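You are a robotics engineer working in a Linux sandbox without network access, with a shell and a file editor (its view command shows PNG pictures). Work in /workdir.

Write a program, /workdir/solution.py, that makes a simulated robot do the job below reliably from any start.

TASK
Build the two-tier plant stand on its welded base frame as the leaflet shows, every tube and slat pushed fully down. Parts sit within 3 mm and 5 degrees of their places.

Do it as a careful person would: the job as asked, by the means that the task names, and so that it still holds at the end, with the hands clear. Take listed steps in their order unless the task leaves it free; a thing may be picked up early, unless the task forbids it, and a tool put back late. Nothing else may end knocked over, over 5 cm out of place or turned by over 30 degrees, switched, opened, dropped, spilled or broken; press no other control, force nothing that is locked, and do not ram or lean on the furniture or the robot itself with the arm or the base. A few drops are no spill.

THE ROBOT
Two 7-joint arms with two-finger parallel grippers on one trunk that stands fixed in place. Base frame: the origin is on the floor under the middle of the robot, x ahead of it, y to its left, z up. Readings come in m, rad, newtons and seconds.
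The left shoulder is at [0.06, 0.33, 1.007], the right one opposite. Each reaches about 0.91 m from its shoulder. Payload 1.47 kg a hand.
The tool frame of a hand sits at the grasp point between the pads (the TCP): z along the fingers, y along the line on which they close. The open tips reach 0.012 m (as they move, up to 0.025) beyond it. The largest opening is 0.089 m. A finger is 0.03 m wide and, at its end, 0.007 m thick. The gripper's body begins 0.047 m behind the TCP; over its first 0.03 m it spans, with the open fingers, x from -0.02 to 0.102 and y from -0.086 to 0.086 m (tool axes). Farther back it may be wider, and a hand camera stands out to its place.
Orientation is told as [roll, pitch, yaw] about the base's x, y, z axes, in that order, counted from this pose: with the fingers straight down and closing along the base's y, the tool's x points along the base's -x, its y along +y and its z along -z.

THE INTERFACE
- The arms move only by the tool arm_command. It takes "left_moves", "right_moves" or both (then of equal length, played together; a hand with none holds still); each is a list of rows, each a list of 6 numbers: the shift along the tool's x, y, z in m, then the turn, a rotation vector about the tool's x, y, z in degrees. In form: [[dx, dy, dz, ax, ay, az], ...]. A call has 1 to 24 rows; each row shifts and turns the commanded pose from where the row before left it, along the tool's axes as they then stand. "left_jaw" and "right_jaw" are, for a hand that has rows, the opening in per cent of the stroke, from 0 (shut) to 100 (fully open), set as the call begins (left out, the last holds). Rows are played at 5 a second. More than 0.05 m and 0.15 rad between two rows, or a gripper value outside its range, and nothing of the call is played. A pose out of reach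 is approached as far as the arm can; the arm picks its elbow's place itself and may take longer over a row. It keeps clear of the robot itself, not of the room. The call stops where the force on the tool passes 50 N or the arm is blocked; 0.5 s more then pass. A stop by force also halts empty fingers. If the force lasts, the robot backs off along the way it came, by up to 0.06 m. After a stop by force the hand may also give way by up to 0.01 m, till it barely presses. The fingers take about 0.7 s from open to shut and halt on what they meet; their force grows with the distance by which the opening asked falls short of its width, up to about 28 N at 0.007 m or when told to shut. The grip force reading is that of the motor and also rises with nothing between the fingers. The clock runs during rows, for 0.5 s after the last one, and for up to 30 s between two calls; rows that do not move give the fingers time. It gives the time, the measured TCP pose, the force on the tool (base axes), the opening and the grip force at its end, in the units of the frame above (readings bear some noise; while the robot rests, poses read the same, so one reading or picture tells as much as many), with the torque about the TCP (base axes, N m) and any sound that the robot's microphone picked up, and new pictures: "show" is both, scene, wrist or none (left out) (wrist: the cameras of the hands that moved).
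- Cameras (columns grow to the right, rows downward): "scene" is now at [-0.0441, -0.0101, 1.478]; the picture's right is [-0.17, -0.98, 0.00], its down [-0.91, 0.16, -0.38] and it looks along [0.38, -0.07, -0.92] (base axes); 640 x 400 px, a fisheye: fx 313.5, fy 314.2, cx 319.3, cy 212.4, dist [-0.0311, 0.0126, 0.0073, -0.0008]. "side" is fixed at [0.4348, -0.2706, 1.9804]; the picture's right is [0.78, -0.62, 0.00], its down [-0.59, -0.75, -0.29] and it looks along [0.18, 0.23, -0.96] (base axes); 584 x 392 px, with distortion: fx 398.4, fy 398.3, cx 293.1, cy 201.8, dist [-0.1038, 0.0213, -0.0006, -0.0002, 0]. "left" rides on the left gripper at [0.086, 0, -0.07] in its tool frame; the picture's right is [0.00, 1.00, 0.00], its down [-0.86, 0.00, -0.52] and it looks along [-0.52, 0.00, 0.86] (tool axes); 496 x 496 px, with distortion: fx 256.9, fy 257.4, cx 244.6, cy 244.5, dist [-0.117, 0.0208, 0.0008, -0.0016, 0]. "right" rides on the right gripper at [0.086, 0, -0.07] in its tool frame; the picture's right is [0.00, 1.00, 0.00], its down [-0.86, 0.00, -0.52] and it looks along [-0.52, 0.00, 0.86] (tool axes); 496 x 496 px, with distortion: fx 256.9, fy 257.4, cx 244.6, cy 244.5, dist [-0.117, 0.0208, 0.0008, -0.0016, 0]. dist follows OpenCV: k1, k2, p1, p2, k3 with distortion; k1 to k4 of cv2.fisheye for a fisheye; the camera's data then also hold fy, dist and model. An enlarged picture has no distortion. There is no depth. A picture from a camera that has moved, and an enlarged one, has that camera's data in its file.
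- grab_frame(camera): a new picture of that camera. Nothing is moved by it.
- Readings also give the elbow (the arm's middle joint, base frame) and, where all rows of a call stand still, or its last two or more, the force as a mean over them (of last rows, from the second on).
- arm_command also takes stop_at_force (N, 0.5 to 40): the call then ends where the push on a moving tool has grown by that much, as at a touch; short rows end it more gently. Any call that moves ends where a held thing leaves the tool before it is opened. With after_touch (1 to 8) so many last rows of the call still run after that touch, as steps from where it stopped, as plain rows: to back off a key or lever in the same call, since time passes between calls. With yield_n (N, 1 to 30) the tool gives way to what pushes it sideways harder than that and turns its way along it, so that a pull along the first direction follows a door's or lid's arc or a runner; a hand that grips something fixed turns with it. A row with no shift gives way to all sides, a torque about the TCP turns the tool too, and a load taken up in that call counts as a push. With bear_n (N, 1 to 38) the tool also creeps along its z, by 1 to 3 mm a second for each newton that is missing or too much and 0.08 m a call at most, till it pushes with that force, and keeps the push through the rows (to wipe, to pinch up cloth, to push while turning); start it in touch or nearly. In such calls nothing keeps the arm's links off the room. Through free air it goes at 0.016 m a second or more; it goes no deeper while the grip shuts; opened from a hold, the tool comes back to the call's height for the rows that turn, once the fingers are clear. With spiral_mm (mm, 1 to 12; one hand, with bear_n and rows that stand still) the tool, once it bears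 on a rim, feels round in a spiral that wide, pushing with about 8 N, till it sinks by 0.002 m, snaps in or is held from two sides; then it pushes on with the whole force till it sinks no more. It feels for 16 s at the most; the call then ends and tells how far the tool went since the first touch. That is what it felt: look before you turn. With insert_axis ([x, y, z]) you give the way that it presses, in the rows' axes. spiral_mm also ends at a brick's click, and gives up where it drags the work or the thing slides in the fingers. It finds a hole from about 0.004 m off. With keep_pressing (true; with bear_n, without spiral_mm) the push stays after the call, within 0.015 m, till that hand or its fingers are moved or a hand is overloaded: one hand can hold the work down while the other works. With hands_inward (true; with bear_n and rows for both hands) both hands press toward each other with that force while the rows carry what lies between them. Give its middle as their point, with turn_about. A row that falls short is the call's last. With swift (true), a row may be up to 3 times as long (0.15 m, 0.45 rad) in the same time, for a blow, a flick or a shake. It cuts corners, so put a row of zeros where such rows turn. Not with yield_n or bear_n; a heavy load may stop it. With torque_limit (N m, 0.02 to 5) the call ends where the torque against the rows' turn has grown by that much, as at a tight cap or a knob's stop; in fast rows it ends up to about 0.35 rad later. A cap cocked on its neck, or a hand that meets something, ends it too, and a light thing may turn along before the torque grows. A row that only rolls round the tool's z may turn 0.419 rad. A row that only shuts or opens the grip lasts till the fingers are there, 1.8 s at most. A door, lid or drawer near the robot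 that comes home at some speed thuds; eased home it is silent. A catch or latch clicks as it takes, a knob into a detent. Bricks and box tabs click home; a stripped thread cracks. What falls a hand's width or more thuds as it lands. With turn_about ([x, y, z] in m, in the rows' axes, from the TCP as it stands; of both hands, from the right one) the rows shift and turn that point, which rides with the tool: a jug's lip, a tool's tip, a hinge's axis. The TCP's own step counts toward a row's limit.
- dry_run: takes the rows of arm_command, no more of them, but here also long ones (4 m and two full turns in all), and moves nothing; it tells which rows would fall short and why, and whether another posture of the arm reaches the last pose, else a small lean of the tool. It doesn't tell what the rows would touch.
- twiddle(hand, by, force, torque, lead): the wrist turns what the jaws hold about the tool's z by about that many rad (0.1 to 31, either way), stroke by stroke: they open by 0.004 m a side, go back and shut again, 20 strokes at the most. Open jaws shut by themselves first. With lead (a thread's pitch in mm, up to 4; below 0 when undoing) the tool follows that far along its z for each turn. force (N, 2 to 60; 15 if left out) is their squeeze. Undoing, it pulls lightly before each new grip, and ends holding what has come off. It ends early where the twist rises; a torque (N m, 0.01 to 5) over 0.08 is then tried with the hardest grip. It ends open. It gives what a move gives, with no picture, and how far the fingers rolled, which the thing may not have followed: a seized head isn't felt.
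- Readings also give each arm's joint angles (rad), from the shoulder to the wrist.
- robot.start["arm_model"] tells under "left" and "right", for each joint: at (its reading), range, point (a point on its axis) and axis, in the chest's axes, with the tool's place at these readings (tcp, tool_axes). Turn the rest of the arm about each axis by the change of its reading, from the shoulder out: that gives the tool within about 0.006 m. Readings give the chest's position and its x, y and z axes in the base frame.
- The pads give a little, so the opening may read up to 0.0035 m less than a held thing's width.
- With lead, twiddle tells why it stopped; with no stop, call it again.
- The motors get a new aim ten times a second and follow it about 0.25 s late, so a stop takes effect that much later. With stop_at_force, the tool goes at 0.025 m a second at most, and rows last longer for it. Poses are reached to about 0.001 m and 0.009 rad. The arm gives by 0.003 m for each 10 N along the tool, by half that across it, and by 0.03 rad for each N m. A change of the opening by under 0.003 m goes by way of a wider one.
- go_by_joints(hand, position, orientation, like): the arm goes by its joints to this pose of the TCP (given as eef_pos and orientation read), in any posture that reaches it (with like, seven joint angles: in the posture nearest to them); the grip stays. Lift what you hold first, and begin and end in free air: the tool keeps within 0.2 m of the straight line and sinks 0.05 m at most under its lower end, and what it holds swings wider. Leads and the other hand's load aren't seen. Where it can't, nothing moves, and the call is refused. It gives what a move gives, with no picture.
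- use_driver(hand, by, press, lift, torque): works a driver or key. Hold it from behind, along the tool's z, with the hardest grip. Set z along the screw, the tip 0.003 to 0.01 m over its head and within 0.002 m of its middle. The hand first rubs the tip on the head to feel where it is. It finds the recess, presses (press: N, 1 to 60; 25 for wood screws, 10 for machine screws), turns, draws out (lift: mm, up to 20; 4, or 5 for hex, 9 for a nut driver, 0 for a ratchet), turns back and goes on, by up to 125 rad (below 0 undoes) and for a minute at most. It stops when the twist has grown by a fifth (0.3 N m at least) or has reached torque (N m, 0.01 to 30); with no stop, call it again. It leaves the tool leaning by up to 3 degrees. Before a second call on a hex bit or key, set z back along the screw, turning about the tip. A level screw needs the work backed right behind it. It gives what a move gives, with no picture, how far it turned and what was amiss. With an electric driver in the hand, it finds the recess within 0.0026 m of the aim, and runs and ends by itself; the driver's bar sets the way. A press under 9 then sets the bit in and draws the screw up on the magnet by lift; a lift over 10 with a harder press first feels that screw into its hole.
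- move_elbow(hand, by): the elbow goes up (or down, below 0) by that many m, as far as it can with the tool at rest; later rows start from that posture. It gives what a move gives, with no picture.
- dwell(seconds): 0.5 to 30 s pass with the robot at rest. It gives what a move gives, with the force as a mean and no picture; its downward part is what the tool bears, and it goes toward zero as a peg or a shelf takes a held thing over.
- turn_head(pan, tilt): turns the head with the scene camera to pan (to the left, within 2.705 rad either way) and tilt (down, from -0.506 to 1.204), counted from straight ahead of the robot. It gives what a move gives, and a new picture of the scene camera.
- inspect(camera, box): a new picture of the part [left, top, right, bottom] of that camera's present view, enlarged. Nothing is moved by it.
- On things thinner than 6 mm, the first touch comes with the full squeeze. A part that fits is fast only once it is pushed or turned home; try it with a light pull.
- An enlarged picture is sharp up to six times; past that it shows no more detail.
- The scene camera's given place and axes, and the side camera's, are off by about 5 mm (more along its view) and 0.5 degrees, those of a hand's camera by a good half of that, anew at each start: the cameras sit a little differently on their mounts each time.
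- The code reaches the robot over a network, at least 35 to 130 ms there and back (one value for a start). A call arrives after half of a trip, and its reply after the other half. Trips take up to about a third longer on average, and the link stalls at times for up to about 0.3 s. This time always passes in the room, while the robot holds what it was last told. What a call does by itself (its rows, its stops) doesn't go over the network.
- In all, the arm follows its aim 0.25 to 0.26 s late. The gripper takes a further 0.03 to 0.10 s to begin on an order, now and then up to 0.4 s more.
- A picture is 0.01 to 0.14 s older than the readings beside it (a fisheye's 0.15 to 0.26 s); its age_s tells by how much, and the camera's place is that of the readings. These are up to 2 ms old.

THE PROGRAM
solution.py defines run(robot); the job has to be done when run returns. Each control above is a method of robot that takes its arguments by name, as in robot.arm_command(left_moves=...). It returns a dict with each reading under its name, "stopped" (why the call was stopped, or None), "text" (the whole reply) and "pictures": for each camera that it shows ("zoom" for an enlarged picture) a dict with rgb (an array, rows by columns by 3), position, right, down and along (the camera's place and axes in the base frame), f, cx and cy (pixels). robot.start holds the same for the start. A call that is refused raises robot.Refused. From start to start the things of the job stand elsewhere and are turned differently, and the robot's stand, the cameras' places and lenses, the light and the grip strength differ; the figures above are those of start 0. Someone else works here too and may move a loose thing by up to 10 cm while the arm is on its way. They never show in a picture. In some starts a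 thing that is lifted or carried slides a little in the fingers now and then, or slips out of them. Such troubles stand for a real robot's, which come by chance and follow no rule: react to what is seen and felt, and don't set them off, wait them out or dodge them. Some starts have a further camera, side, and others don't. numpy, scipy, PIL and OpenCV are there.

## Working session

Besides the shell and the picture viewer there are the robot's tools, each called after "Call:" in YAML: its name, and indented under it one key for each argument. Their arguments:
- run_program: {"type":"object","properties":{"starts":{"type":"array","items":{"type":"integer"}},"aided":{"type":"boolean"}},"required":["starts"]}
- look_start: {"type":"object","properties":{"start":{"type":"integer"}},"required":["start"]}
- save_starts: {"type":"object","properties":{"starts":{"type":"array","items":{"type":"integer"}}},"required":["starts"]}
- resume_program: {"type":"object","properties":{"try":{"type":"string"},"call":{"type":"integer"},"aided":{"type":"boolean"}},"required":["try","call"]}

Start 0 reads:
time: 0.0
left_eef_pos: [0.4508, 0.1046, 0.9952]
left_orientation: [0.0, 0.0, 0.0]
left_force: [0.1, 1.4, -0.9]
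left_moment: [-0.03, -0.01, 0.01]
left_grip_width: 0.089
left_finger_force: 0.1
left_joint angles: [0.473, -0.079, 0.049, 2.047, 0.003, 1.173, -2.623]
left_elbow: [0.083, 0.3145, 1.3015]
right_eef_pos: [0.2586, -0.5463, 0.999]
right_orientation: [0.0, 0.0, 0.0]
right_force: [-0.8, 0.8, 0.3]
right_moment: [-0.04, -0.02, -0.01]
right_grip_width: 0.089
right_finger_force: 0.0
right_joint angles: [-0.995, -0.644, 0.134, 2.51, 0.086, 1.272, 2.229]
right_elbow: [-0.0057, -0.212, 1.2715]
chest position: [0.0001, -0.0002, 1.0069]
chest axes: [[1.0, -0.0004, 0.0], [0.0004, 1.0, 0.0], [0.0, 0.0, 1.0]]
head pan, tilt: [-0.173, 1.18]
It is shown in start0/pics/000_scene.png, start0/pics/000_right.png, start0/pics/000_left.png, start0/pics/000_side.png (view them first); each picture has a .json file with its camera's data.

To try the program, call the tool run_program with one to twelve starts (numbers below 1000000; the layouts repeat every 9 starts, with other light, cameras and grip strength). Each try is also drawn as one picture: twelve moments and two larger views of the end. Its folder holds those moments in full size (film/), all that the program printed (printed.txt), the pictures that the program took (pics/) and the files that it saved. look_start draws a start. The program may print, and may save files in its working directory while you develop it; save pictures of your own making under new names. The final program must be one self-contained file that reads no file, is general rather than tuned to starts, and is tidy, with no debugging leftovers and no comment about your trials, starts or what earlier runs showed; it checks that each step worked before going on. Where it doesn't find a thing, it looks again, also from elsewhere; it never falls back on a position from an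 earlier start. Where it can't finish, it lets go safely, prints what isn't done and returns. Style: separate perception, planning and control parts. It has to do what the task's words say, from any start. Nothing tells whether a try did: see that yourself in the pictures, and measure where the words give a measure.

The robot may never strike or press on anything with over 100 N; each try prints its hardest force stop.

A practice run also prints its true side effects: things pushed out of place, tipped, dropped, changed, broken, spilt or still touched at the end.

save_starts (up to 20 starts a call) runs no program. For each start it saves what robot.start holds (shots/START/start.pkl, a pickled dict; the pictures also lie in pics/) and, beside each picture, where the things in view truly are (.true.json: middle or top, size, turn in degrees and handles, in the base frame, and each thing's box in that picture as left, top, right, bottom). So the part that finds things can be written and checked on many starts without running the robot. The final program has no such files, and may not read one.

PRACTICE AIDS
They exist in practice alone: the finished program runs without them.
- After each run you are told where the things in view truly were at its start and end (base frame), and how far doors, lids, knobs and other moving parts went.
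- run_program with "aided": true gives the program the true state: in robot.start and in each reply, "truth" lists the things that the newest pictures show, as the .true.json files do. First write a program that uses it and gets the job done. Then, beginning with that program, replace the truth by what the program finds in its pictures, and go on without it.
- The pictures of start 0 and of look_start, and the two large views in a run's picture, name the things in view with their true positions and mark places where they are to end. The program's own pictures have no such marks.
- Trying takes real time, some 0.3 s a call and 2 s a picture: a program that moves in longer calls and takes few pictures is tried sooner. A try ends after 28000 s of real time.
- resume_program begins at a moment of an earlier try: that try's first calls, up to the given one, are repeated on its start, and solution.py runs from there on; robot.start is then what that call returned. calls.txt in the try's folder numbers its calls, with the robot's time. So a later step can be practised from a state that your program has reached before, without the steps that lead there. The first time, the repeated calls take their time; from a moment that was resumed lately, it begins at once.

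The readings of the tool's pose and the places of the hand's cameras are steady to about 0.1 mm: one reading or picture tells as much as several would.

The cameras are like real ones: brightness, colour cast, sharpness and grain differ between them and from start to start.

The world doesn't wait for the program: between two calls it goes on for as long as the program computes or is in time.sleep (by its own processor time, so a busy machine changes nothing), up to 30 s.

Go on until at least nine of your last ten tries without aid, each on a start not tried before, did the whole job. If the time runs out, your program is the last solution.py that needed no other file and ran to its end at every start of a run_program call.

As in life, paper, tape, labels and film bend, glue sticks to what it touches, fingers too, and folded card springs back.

```bash
cd /workdir; ls -laR . | head -50; for f in start0/pics/*.json; do echo $f; cat $f; echo; done; nproc; free -g; python3 -c "import cv2, scipy, numpy; print(cv2.__version__, scipy.__version__, numpy.__version__)"; python3 --version
```

```text
.:
total 16
drwxr-xr-x  4 agent agent 4096 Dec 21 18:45 .
drwxr-xr-x 22 root  root  4096 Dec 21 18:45 ..
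drwxr-xr-x  2 agent agent 4096 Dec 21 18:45 pics
drwxr-xr-x  3 agent agent 4096 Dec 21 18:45 start0

./pics:
total 8
drwxr-xr-x 2 agent agent 4096 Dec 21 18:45 .
drwxr-xr-x 4 agent agent 4096 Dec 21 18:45 ..

./start0:
total 12
drwxr-xr-x 3 agent agent 4096 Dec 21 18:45 .
drwxr-xr-x 4 agent agent 4096 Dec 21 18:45 ..
drwxr-xr-x 2 agent agent 4096 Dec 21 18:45 pics

./start0/pics:
total 1204
drwxr-xr-x 2 agent agent   4096 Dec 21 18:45 .
drwxr-xr-x 3 agent agent   4096 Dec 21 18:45 ..
-rw-r--r-- 1 agent agent    274 Jan  1  1970 000_left.json
-rw-r--r-- 1 agent agent 298817 Jan  1  1970 000_left.png
-rw-r--r-- 1 agent agent    274 Jan  1  1970 000_right.json
-rw-r--r-- 1 agent agent 274041 Jan  1  1970 000_right.png
-rw-r--r-- 1 agent agent    274 Jan  1  1970 000_scene.json
-rw-r--r-- 1 agent agent 320455 Jan  1  1970 000_scene.png
-rw-r--r-- 1 agent agent    278 Jan  1  1970 000_side.json
-rw-r--r-- 1 agent agent 309794 Jan  1  1970 000_side.png
start0/pics/000_left.json
{"position": [0.3639, 0.104, 1.0655], "right": [0.0005, 1.0, -0.0002], "down": [0.8561, -0.0003, 0.5167], "along": [0.5167, -0.0004, -0.8561], "f": 256.9, "cx": 244.6, "cy": 244.5, "fy": 257.4, "dist": [-0.117, 0.0208, 0.0008, -0.0016, 0], "model": "radial", "age_s": 0.121}
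start0/pics/000_right.json
{"position": [0.1726, -0.5468, 1.0695], "right": [-0.0002, 1.0, 0.0001], "down": [0.8562, 0.0001, 0.5165], "along": [0.5165, 0.0001, -0.8562], "f": 256.9, "cx": 244.6, "cy": 244.5, "fy": 257.4, "dist": [-0.117, 0.0208, 0.0008, -0.0016, 0], "model": "radial", "age_s": 0.118}
start0/pics/000_scene.json
{"position": [-0.0441, -0.0101, 1.478], "right": [-0.1728, -0.985, 0.0], "down": [-0.9107, 0.1598, -0.3809], "along": [0.3752, -0.0658, -0.9246], "f": 313.5, "cx": 319.3, "cy": 212.4, "fy": 314.2, "dist": [-0.0311, 0.0126, 0.0073, -0.0008], "model": "fisheye", "age_s": 0.2}
start0/pics/000_side.json
{"position": [0.4348, -0.2706, 1.9804], "right": [0.7829, -0.6222, 0.0], "down": [-0.5948, -0.7485, -0.293], "along": [0.1823, 0.2294, -0.9561], "f": 398.4, "cx": 293.1, "cy": 201.8, "fy": 398.3, "dist": [-0.1038, 0.0213, -0.0006, -0.0002, 0], "model": "radial", "age_s": 0.123}
2
               total        used        free      shared  buff/cache   available
Mem:               3           0           3           0           0           3
Swap:              0           0           0
4.12.0 1.16.1 2.3.5
Python 3.13.15
```

View /workdir/start0/pics/000_scene.png

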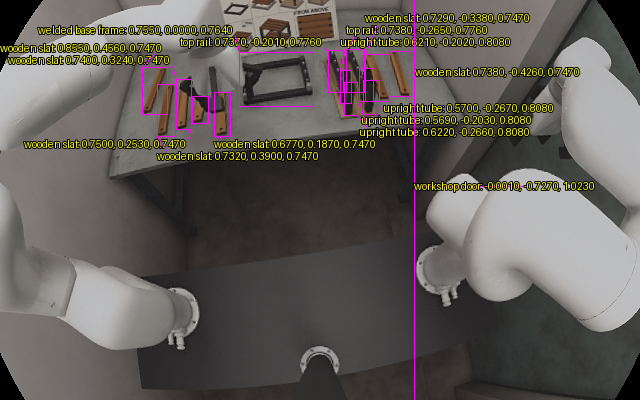

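View /workdir/start0/pics/000_right.png

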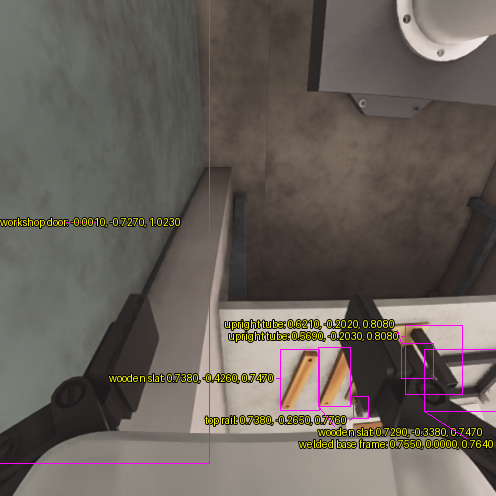

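View /workdir/start0/pics/000_left.png

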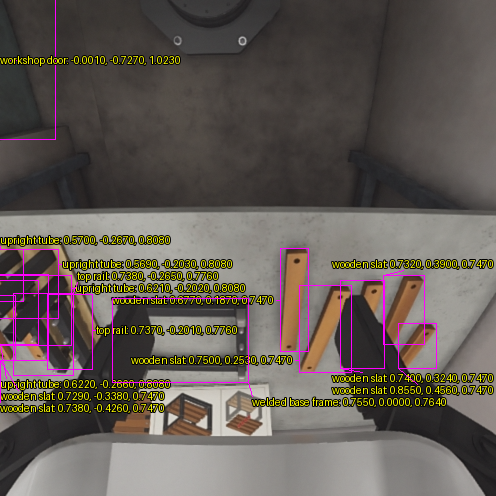

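View /workdir/start0/pics/000_side.png

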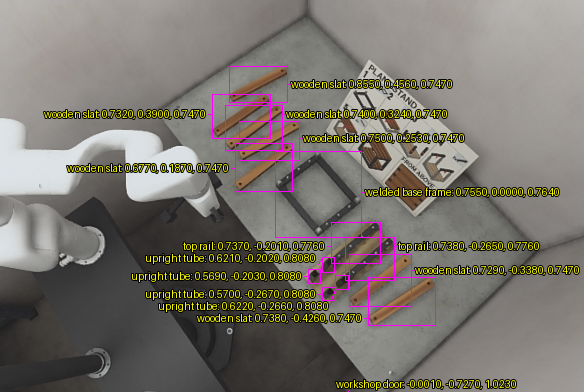

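Call:
save_starts:
  starts: [0,1,2,3,4,5,6,7,8,9,10,11,12,13,14,15,16,17]

```text
shots/0: start.pkl, pics/000_scene.true.json, pics/000_right.true.json, pics/000_left.true.json, pics/000_side.true.json
shots/1: start.pkl, pics/000_scene.true.json, pics/000_right.true.json, pics/000_left.true.json, pics/000_side.true.json
shots/2: start.pkl, pics/000_scene.true.json, pics/000_right.true.json, pics/000_left.true.json, pics/000_side.true.json
shots/3: start.pkl, pics/000_scene.true.json, pics/000_right.true.json, pics/000_left.true.json, pics/000_side.true.json
shots/4: start.pkl, pics/000_scene.true.json, pics/000_right.true.json, pics/000_left.true.json, pics/000_side.true.json
shots/5: start.pkl, pics/000_scene.true.json, pics/000_right.true.json, pics/000_left.true.json, pics/000_side.true.json
shots/6: start.pkl, pics/000_scene.true.json, pics/000_right.true.json, pics/000_left.true.json, pics/000_side.true.json
shots/7: start.pkl, pics/000_scene.true.json, pics/000_right.true.json, pics/000_left.true.json, pics/000_side.true.json
shots/8: start.pkl, pics/000_scene.true.json, pics/000_right.true.json, pics/000_left.true.json, pics/000_side.true.json
shots/9: start.pkl, pics/000_scene.true.json, pics/000_right.true.json, pics/000_left.true.json, pics/000_side.true.json
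shots/10: start.pkl, pics/000_scene.true.json, pics/000_right.true.json, pics/000_left.true.json, pics/000_side.true.json
shots/11: start.pkl, pics/000_scene.true.json, pics/000_right.true.json, pics/000_left.true.json, pics/000_side.true.json
shots/12: start.pkl, pics/000_scene.true.json, pics/000_right.true.json, pics/000_left.true.json, pics/000_side.true.json
shots/13: start.pkl, pics/000_scene.true.json, pics/000_right.true.json, pics/000_left.true.json, pics/000_side.true.json
shots/14: start.pkl, pics/000_scene.true.json, pics/000_right.true.json, pics/000_left.true.json, pics/000_side.true.json
shots/15: start.pkl, pics/000_scene.true.json, pics/000_right.true.json, pics/000_left.true.json, pics/000_side.true.json
shots/16: start.pkl, pics/000_scene.true.json, pics/000_right.true.json, pics/000_left.true.json, pics/000_side.true.json
shots/17: start.pkl, pics/000_scene.true.json, pics/000_right.true.json, pics/000_left.true.json, pics/000_side.true.json
```

```bash
cd /workdir; ls -R shots/0 shots/1; cat shots/0/pics/000_side.true.json; echo; python3 -c "
import pickle, numpy as np
d=pickle.load(open('shots/0/start.pkl','rb'))
for k,v in d.items():
    if k=='pictures':
        for c,p in v.items():
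            print(c,{kk:(vv if kk!='rgb' else vv.shape) for kk,vv in p.items()})
    else: print(k,repr(v))
"
```

```text
shots/0:
pics
start.pkl

shots/0/pics:
000_left.json
000_left.png
000_left.true.json
000_right.json
000_right.png
000_right.true.json
000_scene.json
000_scene.png
000_scene.true.json
000_side.json
000_side.png
000_side.true.json

shots/1:
pics
start.pkl

shots/1/pics:
000_left.json
000_left.png
000_left.true.json
000_right.json
000_right.png
000_right.true.json
000_scene.json
000_scene.png
000_scene.true.json
000_side.json
000_side.png
000_side.true.json
{"time_s": 0.0, "things": [{"name": "upright tube", "centre": [0.569, -0.203, 0.808], "size": [0.02, 0.02, 0.12], "yaw": -89.0, "tilt": 0, "foot_top_z": [0.748, 0.868], "box": [308, 269, 320, 283]}, {"name": "upright tube", "centre": [0.57, -0.267, 0.808], "size": [0.02, 0.02, 0.12], "yaw": -89.0, "tilt": 0, "foot_top_z": [0.748, 0.868], "box": [322, 287, 335, 300]}, {"name": "upright tube", "centre": [0.621, -0.202, 0.808], "size": [0.02, 0.02, 0.12], "yaw": -89.0, "tilt": 0, "foot_top_z": [0.748, 0.868], "box": [322, 257, 334, 272]}, {"name": "upright tube", "centre": [0.622, -0.266, 0.808], "size": [0.02, 0.02, 0.12], "yaw": -89.0, "tilt": 0, "foot_top_z": [0.748, 0.868], "box": [335, 275, 348, 289]}, {"name": "top rail", "centre": [0.737, -0.201, 0.776], "size": [0.02, 0.18, 0.056], "yaw": -89.0, "tilt": 0, "foot_top_z": [0.748, 0.804], "box": [331, 222, 380, 263]}, {"name": "top rail", "centre": [0.738, -0.265, 0.776], "size": [0.02, 0.18, 0.056], "yaw": -89.0, "tilt": 0, "foot_top_z": [0.748, 0.804], "box": [345, 237, 394, 280]}, {"name": "wooden slat", "centre": [0.677, 0.187, 0.747], "size": [0.226, 0.03, 0.015], "yaw": 2.0, "tilt": 0, "foot_top_z": [0.74, 0.755], "box": [235, 143, 292, 191]},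 {"name": "wooden slat", "centre": [0.75, 0.253, 0.747], "size": [0.226, 0.03, 0.015], "yaw": -7.0, "tilt": 0, "foot_top_z": [0.74, 0.755], "box": [239, 121, 299, 160]}, {"name": "wooden slat", "centre": [0.74, 0.324, 0.747], "size": [0.226, 0.03, 0.015], "yaw": 2.0, "tilt": 0, "foot_top_z": [0.74, 0.755], "box": [225, 105, 282, 150]}, {"name": "wooden slat", "centre": [0.732, 0.39, 0.747], "size": [0.226, 0.03, 0.015], "yaw": 0.0, "tilt": 0, "foot_top_z": [0.74, 0.755], "box": [212, 94, 270, 138]}, {"name": "wooden slat", "centre": [0.855, 0.456, 0.747], "size": [0.226, 0.03, 0.015], "yaw": -7.0, "tilt": 0, "foot_top_z": [0.74, 0.755], "box": [229, 66, 287, 102]}, {"name": "wooden slat", "centre": [0.729, -0.338, 0.747], "size": [0.226, 0.03, 0.015], "yaw": -2.0, "tilt": 0, "foot_top_z": [0.74, 0.755], "box": [349, 254, 411, 306]}, {"name": "wooden slat", "centre": [0.738, -0.426, 0.747], "size": [0.226, 0.03, 0.015], "yaw": -8.0, "tilt": 0, "foot_top_z": [0.74, 0.755], "box": [368, 277, 435, 325]}, {"name": "workshop door", "centre": [-0.001, -0.727, 1.023], "handles": [[-0.36, -0.79, 1.05]], "moves": "turns", "axis": [0.0, 0.0, 1.0], "pivot": [0.436, -0.745, 0.0], "now": 0.0, "shut_open": [0.0, 95.0], "box": [336, 400, 363, 414]}, {"name": "welded base frame", "centre": [0.755, 0.0, 0.764], "size": [0.22, 0.18, 0.048], "yaw": -90.0, "tilt": 0, "foot_top_z": [0.74, 0.788], "box": [275, 151, 361, 237]}]}
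stopped None
text 'time: 0.0\nleft_eef_pos: [0.4508, 0.1046, 0.9952]\nleft_orientation: [0.0, 0.0, 0.0]\nleft_force: [0.1, 1.4, -0.9]\nleft_moment: [-0.03, -0.01, 0.01]\nleft_grip_width: 0.089\nleft_finger_force: 0.1\nleft_joint angles: [0.473, -0.079, 0.049, 2.047, 0.003, 1.173, -2.623]\nleft_elbow: [0.083, 0.3145, 1.3015]\nright_eef_pos: [0.2586, -0.5463, 0.999]\nright_orientation: [0.0, 0.0, 0.0]\nright_force: [-0.8, 0.8, 0.3]\nright_moment: [-0.04, -0.02, -0.01]\nright_grip_width: 0.089\nright_finger_force: 0.0\nright_joint angles: [-0.995, -0.644, 0.134, 2.51, 0.086, 1.272, 2.229]\nright_elbow: [-0.0057, -0.212, 1.2715]\nchest position: [0.0001, -0.0002, 1.0069]\nchest axes: [[1.0, -0.0004, 0.0], [0.0004, 1.0, 0.0], [0.0, 0.0, 1.0]]\nhead pan, tilt: [-0.173, 1.18]'
time 0.0
left_eef_pos [0.4508, 0.1046, 0.9952]
left_orientation [0.0, 0.0, 0.0]
left_force [0.1, 1.4, -0.9]
left_moment [-0.03, -0.01, 0.01]
left_grip_width 0.089
left_finger_force 0.1
left_joint angles [0.473, -0.079, 0.049, 2.047, 0.003, 1.173, -2.623]
left_elbow [0.083, 0.3145, 1.3015]
right_eef_pos [0.2586, -0.5463, 0.999]
right_orientation [0.0, 0.0, 0.0]
right_force [-0.8, 0.8, 0.3]
right_moment [-0.04, -0.02, -0.01]
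right_grip_width 0.089
right_finger_force 0.0
right_joint angles [-0.995, -0.644, 0.134, 2.51, 0.086, 1.272, 2.229]
right_elbow [-0.0057, -0.212, 1.2715]
chest position [0.0001, -0.0002, 1.0069]
chest axes [[1.0, -0.0004, 0.0], [0.0004, 1.0, 0.0], [0.0, 0.0, 1.0]]
head pan, tilt [-0.173, 1.18]
scene {'position': array([-0.0441, -0.0101,  1.478 ]), 'right': array([-0.1728, -0.985 ,  0.    ]), 'down': array([-0.9107,  0.1598, -0.3809]), 'along': array([ 0.3752, -0.0658, -0.9246]), 'f': 313.5, 'cx': 319.3, 'cy': 212.4, 'fy': 314.2, 'dist': array([-0.0311,  0.0126,  0.0073, -0.0008]), 'model': 'fisheye', 'age_s': 0.2, 'rgb': (400, 640, 3)}
right {'position': array([ 0.1726, -0.5468,  1.0695]), 'right': array([-2.e-04,  1.e+00,  1.e-04]), 'down': array([8.562e-01, 1.000e-04, 5.165e-01]), 'along': array([ 5.165e-01,  1.000e-04, -8.562e-01]), 'f': 256.9, 'cx': 244.6, 'cy': 244.5, 'fy': 257.4, 'dist': array([-0.117 ,  0.0208,  0.0008, -0.0016,  0.    ]), 'model': 'radial', 'age_s': 0.118, 'rgb': (496, 496, 3)}
left {'position': array([0.3639, 0.104 , 1.0655]), 'right': array([ 5.e-04,  1.e+00, -2.e-04]), 'down': array([ 8.561e-01, -3.000e-04,  5.167e-01]), 'along': array([ 5.167e-01, -4.000e-04, -8.561e-01]), 'f': 256.9, 'cx': 244.6, 'cy': 244.5, 'fy': 257.4, 'dist': array([-0.117 ,  0.0208,  0.0008, -0.0016,  0.    ]), 'model': 'radial', 'age_s': 0.121, 'rgb': (496, 496, 3)}
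side {'position': array([ 0.4348, -0.2706,  1.9804]), 'right': array([ 0.7829, -0.6222,  0.    ]), 'down': array([-0.5948, -0.7485, -0.293 ]), 'along': array([ 0.1823,  0.2294, -0.9561]), 'f': 398.4, 'cx': 293.1, 'cy': 201.8, 'fy': 398.3, 'dist': array([-0.1038,  0.0213, -0.0006, -0.0002,  0.    ]), 'model': 'radial', 'age_s': 0.123, 'rgb': (392, 584, 3)}
arm_model {'left': {'at': [0.47264, -0.07906, 0.04852, 2.04727, 0.00401, 1.17321, -2.62253], 'range': [[-3.05433, 3.05433], [-2.02458, 2.05949], [-3.05433, 3.05433], [-0.05236, 3.15905], [-3.05433, 3.05433], [-1.65806, 3.10669], [-3.05433, 3.05433]], 'point': [[0.06, 0.33, 0.0], [0.06, 0.33, 0.0], [0.0394, 0.3405, 0.2921], [0.0848, 0.3145, 0.2962], [0.3848, 0.1425, 0.235], [0.3848, 0.1425, 0.235], [0.4508, 0.1048, 0.138]], 'axis': [[0.0, 0.0, -1.0], [0.4552, 0.8904, 0.0], [0.0703, -0.0359, -0.9969], [0.4978, 0.8673, 0.0038], [-0.8003, 0.4577, 0.3872], [0.4965, 0.8681, 0.0001], [0.0, 0.0, 1.0]], 'slides': [False, False, False, False, False, False, False], 'tcp': [0.4508, 0.1048, -0.0118], 'tool_axes': [[-1.0, 0.0004, 0.0], [0.0004, 1.0, 0.0], [0.0, 0.0, -1.0]]}, 'right': {'at': [-0.99519, -0.64455, 0.13491, 2.50996, 0.08465, 1.27287, 2.22966], 'range': [[-3.05433, 3.05433], [-2.02458, 2.05949], [-3.05433, 3.05433], [-0.05236, 3.15905], [-3.05433, 3.05433], [-1.65806, 3.10669], [-3.05433, 3.05433]], 'point': [[0.06, -0.33, 0.0], [0.06, -0.33, 0.0], [-0.0358, -0.1823, 0.2342], [-0.0073, -0.2134, 0.2655], [0.2122, -0.4862, 0.2387], [0.2122, -0.4862, 0.2387], [0.2588, -0.5463, 0.1417]], 'axis': [[0.0, 0.0, 1.0], [0.8389, 0.5443, 0.0], [-0.327, 0.504, 0.7994], [0.7727, 0.6297, -0.0809], [0.5852, -0.7559, -0.2936], [0.7907, 0.6122, 0.0], [0.0, 0.0001, -1.0]], 'slides': [False, False, False, False, False, False, False], 'tcp':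 [0.2588, -0.5462, -0.0081], 'tool_axes': [[-1.0, 0.0, 0.0], [0.0, 1.0, 0.0001], [0.0, 0.0001, -1.0]]}}
```

```bash
cd /workdir; python3 -c "
import json,glob,pickle
for s in range(18):
    th={}
    for f in sorted(glob.glob(f'shots/{s}/pics/*.true.json')):
        for t in json.load(open(f))['things']:
            th[(t['name'],tuple(t['centre']))]=t
    d=pickle.load(open(f'shots/{s}/start.pkl','rb'))
    print('==',s,list(d['pictures']),d['left_eef_pos'],d['right_eef_pos'],d['left_orientation'],d['right_orientation'],d['chest position'],d['head pan, tilt'])
    if s<10:
      for k,t in sorted(th.items()):
        print('   ',t['name'],t['centre'],t.get('size'),t.get('yaw'),t.get('tilt'),t.get('foot_top_z'))
"
```

```text
== 0 ['scene', 'right', 'left', 'side'] [0.4508, 0.1046, 0.9952] [0.2586, -0.5463, 0.999] [0.0, 0.0, 0.0] [0.0, 0.0, 0.0] [0.0001, -0.0002, 1.0069] [-0.173, 1.18]
    top rail [0.737, -0.201, 0.776] [0.02, 0.18, 0.056] -89.0 0 [0.748, 0.804]
    top rail [0.738, -0.265, 0.776] [0.02, 0.18, 0.056] -89.0 0 [0.748, 0.804]
    upright tube [0.569, -0.203, 0.808] [0.02, 0.02, 0.12] -89.0 0 [0.748, 0.868]
    upright tube [0.57, -0.267, 0.808] [0.02, 0.02, 0.12] -89.0 0 [0.748, 0.868]
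    upright tube [0.621, -0.202, 0.808] [0.02, 0.02, 0.12] -89.0 0 [0.748, 0.868]
    upright tube [0.622, -0.266, 0.808] [0.02, 0.02, 0.12] -89.0 0 [0.748, 0.868]
    welded base frame [0.755, 0.0, 0.764] [0.22, 0.18, 0.048] -90.0 0 [0.74, 0.788]
    wooden slat [0.677, 0.187, 0.747] [0.226, 0.03, 0.015] 2.0 0 [0.74, 0.755]
    wooden slat [0.729, -0.338, 0.747] [0.226, 0.03, 0.015] -2.0 0 [0.74, 0.755]
    wooden slat [0.732, 0.39, 0.747] [0.226, 0.03, 0.015] 0.0 0 [0.74, 0.755]
    wooden slat [0.738, -0.426, 0.747] [0.226, 0.03, 0.015] -8.0 0 [0.74, 0.755]
    wooden slat [0.74, 0.324, 0.747] [0.226, 0.03, 0.015] 2.0 0 [0.74, 0.755]
    wooden slat [0.75, 0.253, 0.747] [0.226, 0.03, 0.015] -7.0 0 [0.74, 0.755]
    wooden slat [0.855, 0.456, 0.747] [0.226, 0.03, 0.015] -7.0 0 [0.74, 0.755]
    workshop door [-0.001, -0.727, 1.023] None None None None
== 1 ['scene', 'right', 'left', 'side'] [0.4422, 0.1365, 1.0221] [0.2606, -0.5443, 1.0517] [0.0, 0.0, 0.0] [0.0, 0.0, 0.0] [-0.0, -0.0001, 1.0069] [-0.047, 0.798]
    top rail [0.738, -0.248, 0.776] [0.02, 0.18, 0.056] -91.0 0 [0.748, 0.804]
    top rail [0.739, -0.184, 0.776] [0.02, 0.18, 0.056] -91.0 0 [0.748, 0.804]
    upright tube [0.57, -0.244, 0.808] [0.02, 0.02, 0.12] -91.0 0 [0.748, 0.868]
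    upright tube [0.571, -0.18, 0.808] [0.02, 0.02, 0.12] -91.0 0 [0.748, 0.868]
    upright tube [0.622, -0.245, 0.808] [0.02, 0.02, 0.12] -91.0 0 [0.748, 0.868]
    upright tube [0.623, -0.181, 0.808] [0.02, 0.02, 0.12] -91.0 0 [0.748, 0.868]
    welded base frame [0.755, 0.0, 0.764] [0.22, 0.18, 0.048] -90.0 0 [0.74, 0.788]
    wooden slat [0.716, -0.436, 0.747] [0.226, 0.03, 0.015] 16.0 0 [0.74, 0.755]
    wooden slat [0.739, -0.325, 0.747] [0.226, 0.03, 0.015] -4.0 0 [0.74, 0.755]
    wooden slat [0.745, 0.32, 0.747] [0.226, 0.03, 0.015] 6.0 0 [0.74, 0.755]
    wooden slat [0.756, 0.192, 0.747] [0.226, 0.03, 0.015] -1.0 0 [0.74, 0.755]
    wooden slat [0.761, 0.467, 0.747] [0.226, 0.03, 0.015] 5.0 0 [0.74, 0.755]
    wooden slat [0.764, 0.243, 0.747] [0.226, 0.03, 0.015] 2.0 0 [0.74, 0.755]
    wooden slat [0.764, 0.386, 0.747] [0.226, 0.03, 0.015] 1.0 0 [0.74, 0.755]
    workshop door [-0.001, -0.727, 1.023] None None None None
== 2 ['scene', 'right', 'left', 'side'] [0.2914, 0.5109, 1.0043] [0.2568, -0.5481, 1.0937] [0.0, 0.0, 0.0] [0.0, 0.0, 0.0] [-0.0001, -0.0, 1.0071] [-0.075, 0.84]
    top rail [0.732, -0.275, 0.776] [0.02, 0.18, 0.056] -91.0 0 [0.748, 0.804]
    top rail [0.733, -0.211, 0.776] [0.02, 0.18, 0.056] -91.0 0 [0.748, 0.804]
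    upright tube [0.564, -0.271, 0.808] [0.02, 0.02, 0.12] -91.0 0 [0.748, 0.868]
    upright tube [0.565, -0.207, 0.808] [0.02, 0.02, 0.12] -91.0 0 [0.748, 0.868]
    upright tube [0.616, -0.272, 0.808] [0.02, 0.02, 0.12] -91.0 0 [0.748, 0.868]
    upright tube [0.617, -0.208, 0.808] [0.02, 0.02, 0.12] -91.0 0 [0.748, 0.868]
    wooden slat [0.644, -0.426, 0.747] [0.226, 0.03, 0.015] 9.0 0 [0.74, 0.755]
    wooden slat [0.707, 0.446, 0.747] [0.226, 0.03, 0.015] -8.0 0 [0.74, 0.755]
    wooden slat [0.717, 0.315, 0.747] [0.226, 0.03, 0.015] -6.0 0 [0.74, 0.755]
    wooden slat [0.75, 0.379, 0.747] [0.226, 0.03, 0.015] -3.0 0 [0.74, 0.755]
    wooden slat [0.753, 0.245, 0.747] [0.226, 0.03, 0.015] -1.0 0 [0.74, 0.755]
    wooden slat [0.758, 0.172, 0.747] [0.226, 0.03, 0.015] -12.0 0 [0.74, 0.755]
    wooden slat [0.795, -0.345, 0.747] [0.226, 0.03, 0.015] -1.0 0 [0.74, 0.755]
    workshop door [0.0, -0.727, 1.023] None None None None
== 3 ['scene', 'right', 'left', 'side'] [0.4483, 0.1142, 1.0477] [0.6037, -0.2415, 0.9909] [0.0, 0.0, 0.0] [0.0, 0.0, 0.0] [-0.0, 0.0001, 1.0069] [-0.162, 0.435]
    top rail [0.739, -0.255, 0.776] [0.02, 0.18, 0.056] -100.0 0 [0.748, 0.804]
    top rail [0.75, -0.192, 0.776] [0.02, 0.18, 0.056] -100.0 0 [0.748, 0.804]
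    upright tube [0.574, -0.226, 0.808] [0.02, 0.02, 0.12] -100.0 0 [0.748, 0.868]
    upright tube [0.585, -0.163, 0.808] [0.02, 0.02, 0.12] -100.0 0 [0.748, 0.868]
    upright tube [0.625, -0.235, 0.808] [0.02, 0.02, 0.12] -100.0 0 [0.748, 0.868]
    upright tube [0.636, -0.172, 0.808] [0.02, 0.02, 0.12] -100.0 0 [0.748, 0.868]
    welded base frame [0.755, 0.0, 0.764] [0.22, 0.18, 0.048] -90.0 0 [0.74, 0.788]
    wooden parts holder [0.7, -0.216, 0.751] [0.116, 0.28, 0.022] -100.0 0 [0.74, 0.762]
    wooden slat [0.684, 0.165, 0.747] [0.226, 0.03, 0.015] 6.0 0 [0.74, 0.755]
    wooden slat [0.685, 0.254, 0.747] [0.226, 0.03, 0.015] 1.0 0 [0.74, 0.755]
    wooden slat [0.705, 0.452, 0.747] [0.226, 0.03, 0.015] 6.0 0 [0.74, 0.755]
    wooden slat [0.709, -0.441, 0.747] [0.226, 0.03, 0.015] 16.0 0 [0.74, 0.755]
    wooden slat [0.733, 0.318, 0.747] [0.226, 0.03, 0.015] 4.0 0 [0.74, 0.755]
    wooden slat [0.748, 0.376, 0.747] [0.226, 0.03, 0.015] 0.0 0 [0.74, 0.755]
    wooden slat [0.846, -0.345, 0.747] [0.226, 0.03, 0.015] -2.0 0 [0.74, 0.755]
== 4 ['scene', 'right', 'left', 'side'] [0.3796, 0.0963, 1.0877] [0.4885, -0.2521, 0.9885] [0.0, 0.0, 0.0] [0.0, 0.0, -0.002] [-0.0, 0.0, 1.0071] [0.042, 0.784]
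    top rail [0.771, -0.243, 0.776] [0.02, 0.18, 0.056] -92.0 0 [0.748, 0.804]
    top rail [0.773, -0.179, 0.776] [0.02, 0.18, 0.056] -92.0 0 [0.748, 0.804]
    upright tube [0.603, -0.237, 0.808] [0.02, 0.02, 0.12] -92.0 0 [0.748, 0.868]
    upright tube [0.605, -0.173, 0.808] [0.02, 0.02, 0.12] -92.0 0 [0.748, 0.868]
    upright tube [0.655, -0.239, 0.808] [0.02, 0.02, 0.12] -92.0 0 [0.748, 0.868]
    upright tube [0.657, -0.175, 0.808] [0.02, 0.02, 0.12] -92.0 0 [0.748, 0.868]
    welded base frame [0.755, 0.0, 0.764] [0.22, 0.18, 0.048] -90.0 0 [0.74, 0.788]
    wooden parts holder [0.726, -0.209, 0.751] [0.116, 0.28, 0.022] -92.0 0 [0.74, 0.762]
    wooden slat [0.644, -0.432, 0.747] [0.226, 0.03, 0.015] -3.0 0 [0.74, 0.755]
    wooden slat [0.684, -0.343, 0.747] [0.226, 0.03, 0.015] 2.0 0 [0.74, 0.755]
    wooden slat [0.691, 0.308, 0.747] [0.226, 0.03, 0.015] -4.0 0 [0.74, 0.755]
    wooden slat [0.697, 0.151, 0.747] [0.226, 0.03, 0.015] 3.0 0 [0.74, 0.755]
    wooden slat [0.747, 0.381, 0.747] [0.226, 0.03, 0.015] 5.0 0 [0.74, 0.755]
    wooden slat [0.755, 0.468, 0.747] [0.226, 0.03, 0.015] -15.0 0 [0.74, 0.755]
    wooden slat [0.771, 0.232, 0.747] [0.226, 0.03, 0.015] -8.0 0 [0.74, 0.755]
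== 5 ['scene', 'right', 'left', 'side'] [0.4364, 0.1537, 1.0099] [0.2566, -0.5481, 1.0319] [0.0, 0.0, 0.0] [0.0, 0.0, 0.0] [0.0002, -0.0001, 1.0071] [0.171, 0.513]
    top rail [0.79, -0.203, 0.776] [0.02, 0.18, 0.056] -88.0 0 [0.748, 0.804]
    top rail [0.793, -0.267, 0.776] [0.02, 0.18, 0.056] -88.0 0 [0.748, 0.804]
    upright tube [0.623, -0.21, 0.808] [0.02, 0.02, 0.12] -88.0 0 [0.748, 0.868]
    upright tube [0.625, -0.274, 0.808] [0.02, 0.02, 0.12] -88.0 0 [0.748, 0.868]
    upright tube [0.674, -0.208, 0.808] [0.02, 0.02, 0.12] -88.0 0 [0.748, 0.868]
    upright tube [0.677, -0.272, 0.808] [0.02, 0.02, 0.12] -88.0 0 [0.748, 0.868]
    welded base frame [0.755, 0.0, 0.764] [0.22, 0.18, 0.048] -90.0 0 [0.74, 0.788]
    wooden slat [0.658, 0.171, 0.747] [0.226, 0.03, 0.015] 6.0 0 [0.74, 0.755]
    wooden slat [0.66, -0.429, 0.747] [0.226, 0.03, 0.015] -15.0 0 [0.74, 0.755]
    wooden slat [0.694, 0.316, 0.747] [0.226, 0.03, 0.015] 0.0 0 [0.74, 0.755]
    wooden slat [0.718, 0.25, 0.747] [0.226, 0.03, 0.015] -7.0 0 [0.74, 0.755]
    wooden slat [0.742, 0.486, 0.747] [0.226, 0.03, 0.015] -24.0 0 [0.74, 0.755]
    wooden slat [0.753, 0.382, 0.747] [0.226, 0.03, 0.015] 1.0 0 [0.74, 0.755]
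    wooden slat [0.775, -0.344, 0.747] [0.226, 0.03, 0.015] 4.0 0 [0.74, 0.755]
    workshop door [-0.001, -0.727, 1.023] None None None None
== 6 ['scene', 'right', 'left', 'side'] [0.4461, 0.1233, 1.0101] [0.2567, -0.5479, 1.0576] [0.0, 0.0, 0.0] [0.0, 0.0, 0.0] [-0.0001, 0.0001, 1.0069] [0.051, 0.836]
    top rail [0.718, -0.197, 0.776] [0.02, 0.18, 0.056] -87.0 0 [0.748, 0.804]
    top rail [0.722, -0.261, 0.776] [0.02, 0.18, 0.056] -87.0 0 [0.748, 0.804]
    upright tube [0.55, -0.207, 0.808] [0.02, 0.02, 0.12] -87.0 0 [0.748, 0.868]
    upright tube [0.554, -0.271, 0.808] [0.02, 0.02, 0.12] -87.0 0 [0.748, 0.868]
    upright tube [0.602, -0.204, 0.808] [0.02, 0.02, 0.12] -87.0 0 [0.748, 0.868]
    upright tube [0.606, -0.268, 0.808] [0.02, 0.02, 0.12] -87.0 0 [0.748, 0.868]
    welded base frame [0.755, 0.0, 0.764] [0.22, 0.18, 0.048] -90.0 0 [0.74, 0.788]
    wooden slat [0.654, 0.186, 0.747] [0.226, 0.03, 0.015] 10.0 0 [0.74, 0.755]
    wooden slat [0.73, 0.256, 0.747] [0.226, 0.03, 0.015] 2.0 0 [0.74, 0.755]
    wooden slat [0.737, 0.312, 0.747] [0.226, 0.03, 0.015] 1.0 0 [0.74, 0.755]
    wooden slat [0.758, -0.434, 0.747] [0.226, 0.03, 0.015] -8.0 0 [0.74, 0.755]
    wooden slat [0.764, -0.345, 0.747] [0.226, 0.03, 0.015] 3.0 0 [0.74, 0.755]
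    wooden slat [0.777, 0.373, 0.747] [0.226, 0.03, 0.015] 6.0 0 [0.74, 0.755]
    wooden slat [0.826, 0.482, 0.747] [0.226, 0.03, 0.015] 19.0 0 [0.74, 0.755]
    workshop door [-0.001, -0.727, 1.023] None None None None
== 7 ['scene', 'right', 'left', 'side'] [0.4474, 0.1183, 1.0033] [0.2581, -0.5468, 1.0917] [0.0, 0.0, 0.0] [0.0, 0.0, 0.0] [0.0001, 0.0, 1.007] [0.007, 0.845]
    top rail [0.712, -0.257, 0.776] [0.02, 0.18, 0.056] -94.0 0 [0.748, 0.804]
    top rail [0.717, -0.193, 0.776] [0.02, 0.18, 0.056] -94.0 0 [0.748, 0.804]
    upright tube [0.545, -0.246, 0.808] [0.02, 0.02, 0.12] -94.0 0 [0.748, 0.868]
    upright tube [0.549, -0.182, 0.808] [0.02, 0.02, 0.12] -94.0 0 [0.748, 0.868]
    upright tube [0.597, -0.25, 0.808] [0.02, 0.02, 0.12] -94.0 0 [0.748, 0.868]
    upright tube [0.601, -0.186, 0.808] [0.02, 0.02, 0.12] -94.0 0 [0.748, 0.868]
    welded base frame [0.755, 0.0, 0.764] [0.22, 0.18, 0.048] -90.0 0 [0.74, 0.788]
    wooden slat [0.731, 0.384, 0.747] [0.226, 0.03, 0.015] -3.0 0 [0.74, 0.755]
    wooden slat [0.736, 0.152, 0.747] [0.226, 0.03, 0.015] 0.0 0 [0.74, 0.755]
    wooden slat [0.739, 0.236, 0.747] [0.226, 0.03, 0.015] -8.0 0 [0.74, 0.755]
    wooden slat [0.743, -0.431, 0.747] [0.226, 0.03, 0.015] -11.0 0 [0.74, 0.755]
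    wooden slat [0.767, 0.48, 0.747] [0.226, 0.03, 0.015] 19.0 0 [0.74, 0.755]
    wooden slat [0.772, 0.327, 0.747] [0.226, 0.03, 0.015] -2.0 0 [0.74, 0.755]
    wooden slat [0.782, -0.333, 0.747] [0.226, 0.03, 0.015] 5.0 0 [0.74, 0.755]
    workshop door [-0.001, -0.727, 1.023] None None None None
== 8 ['scene', 'right', 'left', 'side'] [0.4423, 0.1364, 1.0224] [0.4447, -0.2816, 1.0212] [0.0, -0.001, 0.0] [0.0, 0.0, -0.002] [-0.0001, -0.0001, 1.007] [-0.059, 1.075]
    top rail [0.737, -0.232, 0.776] [0.02, 0.18, 0.056] -94.0 0 [0.748, 0.804]
    top rail [0.741, -0.168, 0.776] [0.02, 0.18, 0.056] -94.0 0 [0.748, 0.804]
    upright tube [0.569, -0.22, 0.808] [0.02, 0.02, 0.12] -94.0 0 [0.748, 0.868]
    upright tube [0.574, -0.156, 0.808] [0.02, 0.02, 0.12] -94.0 0 [0.748, 0.868]
    upright tube [0.621, -0.224, 0.808] [0.02, 0.02, 0.12] -94.0 0 [0.748, 0.868]
    upright tube [0.625, -0.16, 0.808] [0.02, 0.02, 0.12] -94.0 0 [0.748, 0.868]
    welded base frame [0.755, 0.0, 0.764] [0.22, 0.18, 0.048] -90.0 0 [0.74, 0.788]
    wooden parts holder [0.693, -0.197, 0.751] [0.116, 0.28, 0.022] -94.0 0 [0.74, 0.762]
    wooden slat [0.653, 0.174, 0.747] [0.226, 0.03, 0.015] -7.0 0 [0.74, 0.755]
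    wooden slat [0.752, 0.315, 0.747] [0.226, 0.03, 0.015] -2.0 0 [0.74, 0.755]
    wooden slat [0.765, 0.476, 0.747] [0.226, 0.03, 0.015] -2.0 0 [0.74, 0.755]
    wooden slat [0.774, -0.446, 0.747] [0.226, 0.03, 0.015] 31.0 0 [0.74, 0.755]
    wooden slat [0.777, 0.255, 0.747] [0.226, 0.03, 0.015] 4.0 0 [0.74, 0.755]
    wooden slat [0.779, 0.382, 0.747] [0.226, 0.03, 0.015] 4.0 0 [0.74, 0.755]
    wooden slat [0.834, -0.336, 0.747] [0.226, 0.03, 0.015] 3.0 0 [0.74, 0.755]
== 9 ['scene', 'right', 'left', 'side'] [0.4438, 0.1317, 0.998] [0.4141, -0.2069, 1.0624] [0.0, 0.0, 0.0] [0.0, 0.0, -0.002] [-0.0, 0.0001, 1.007] [0.054, 0.831]
    top rail [0.737, -0.201, 0.776] [0.02, 0.18, 0.056] -89.0 0 [0.748, 0.804]
    top rail [0.738, -0.265, 0.776] [0.02, 0.18, 0.056] -89.0 0 [0.748, 0.804]
    upright tube [0.569, -0.203, 0.808] [0.02, 0.02, 0.12] -89.0 0 [0.748, 0.868]
    upright tube [0.57, -0.267, 0.808] [0.02, 0.02, 0.12] -89.0 0 [0.748, 0.868]
    upright tube [0.621, -0.202, 0.808] [0.02, 0.02, 0.12] -89.0 0 [0.748, 0.868]
    upright tube [0.622, -0.266, 0.808] [0.02, 0.02, 0.12] -89.0 0 [0.748, 0.868]
    welded base frame [0.755, 0.0, 0.764] [0.22, 0.18, 0.048] -90.0 0 [0.74, 0.788]
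    wooden parts holder [0.691, -0.234, 0.751] [0.116, 0.28, 0.022] -89.0 0 [0.74, 0.762]
    wooden slat [0.677, 0.187, 0.747] [0.226, 0.03, 0.015] 2.0 0 [0.74, 0.755]
    wooden slat [0.729, -0.338, 0.747] [0.226, 0.03, 0.015] -2.0 0 [0.74, 0.755]
    wooden slat [0.732, 0.39, 0.747] [0.226, 0.03, 0.015] 0.0 0 [0.74, 0.755]
    wooden slat [0.738, -0.426, 0.747] [0.226, 0.03, 0.015] -8.0 0 [0.74, 0.755]
    wooden slat [0.74, 0.324, 0.747] [0.226, 0.03, 0.015] 2.0 0 [0.74, 0.755]
    wooden slat [0.75, 0.253, 0.747] [0.226, 0.03, 0.015] -7.0 0 [0.74, 0.755]
    wooden slat [0.855, 0.456, 0.747] [0.226, 0.03, 0.015] -7.0 0 [0.74, 0.755]
== 10 ['scene', 'right', 'left', 'side'] [0.4403, 0.1426, 1.0545] [0.5474, -0.3364, 1.0238] [0.0, 0.0, 0.0] [0.0, -0.002, -0.002] [-0.0, 0.0002, 1.0069] [0.211, 0.969]
== 11 ['scene', 'right', 'left', 'side'] [0.3766, 0.1073, 1.0685] [0.3938, -0.2432, 1.0782] [0.0, 0.0, 0.0] [0.0, 0.0, 0.0] [0.0, 0.0001, 1.0068] [-0.051, 0.805]
== 12 ['scene', 'right', 'left', 'side'] [0.4437, 0.1308, 0.9941] [0.5842, -0.2958, 1.0101] [0.0, 0.0, 0.0] [0.0, 0.0, 0.0] [-0.0001, -0.0, 1.007] [0.133, 0.862]
== 13 ['scene', 'right', 'left', 'side'] [0.3719, 0.1223, 1.0932] [0.4264, -0.275, 1.0957] [0.0, 0.0, 0.0] [0.0, -0.002, -0.002] [-0.0002, 0.0001, 1.007] [0.157, 0.993]
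== 14 ['scene', 'right', 'left', 'side'] [0.4496, 0.1095, 1.0246] [0.2566, -0.548, 1.0758] [0.0, 0.0, 0.0] [0.0, 0.0, 0.0] [-0.0, 0.0002, 1.007] [0.096, 0.983]
== 15 ['scene', 'right', 'left', 'side'] [0.449, 0.1126, 1.0289] [0.5371, -0.3466, 0.9971] [0.0, 0.0, 0.0] [0.0, -0.002, 0.002] [-0.0001, -0.0, 1.007] [-0.012, 0.986]
== 16 ['scene', 'right', 'left', 'side'] [0.4424, 0.1361, 1.0309] [0.4707, -0.2751, 1.0048] [0.0, 0.0, 0.0] [0.0, 0.0, -0.001] [-0.0, 0.0002, 1.0069] [0.003, 1.133]
== 17 ['scene', 'right', 'left', 'side'] [0.3781, 0.1018, 1.0829] [0.4536, -0.2523, 1.0158] [0.0, 0.0, -0.002] [0.0, 0.0, -0.002] [0.0, 0.0, 1.0069] [-0.068, 0.845]
```

```bash
cd /workdir; python3 -c "
import pickle, numpy as np, cv2
ims=[]
for s in range(9):
    d=pickle.load(open(f'shots/{s}/start.pkl','rb'))
    ims.append(d['pictures']['scene']['rgb'])
g=np.vstack([np.hstack(ims[i*3:i*3+3]) for i in range(3)])
cv2.imwrite('/tmp/m.png',g[...,::-1])
ims=[]
for s in range(9):
    d=pickle.load(open(f'shots/{s}/start.pkl','rb'))
    ims.append(d['pictures']['side']['rgb'])
g=np.vstack([np.hstack(ims[i*3:i*3+3]) for i in range(3)])
cv2.imwrite('/tmp/m2.png',g[...,::-1])
"
```

```text
(no output)
```

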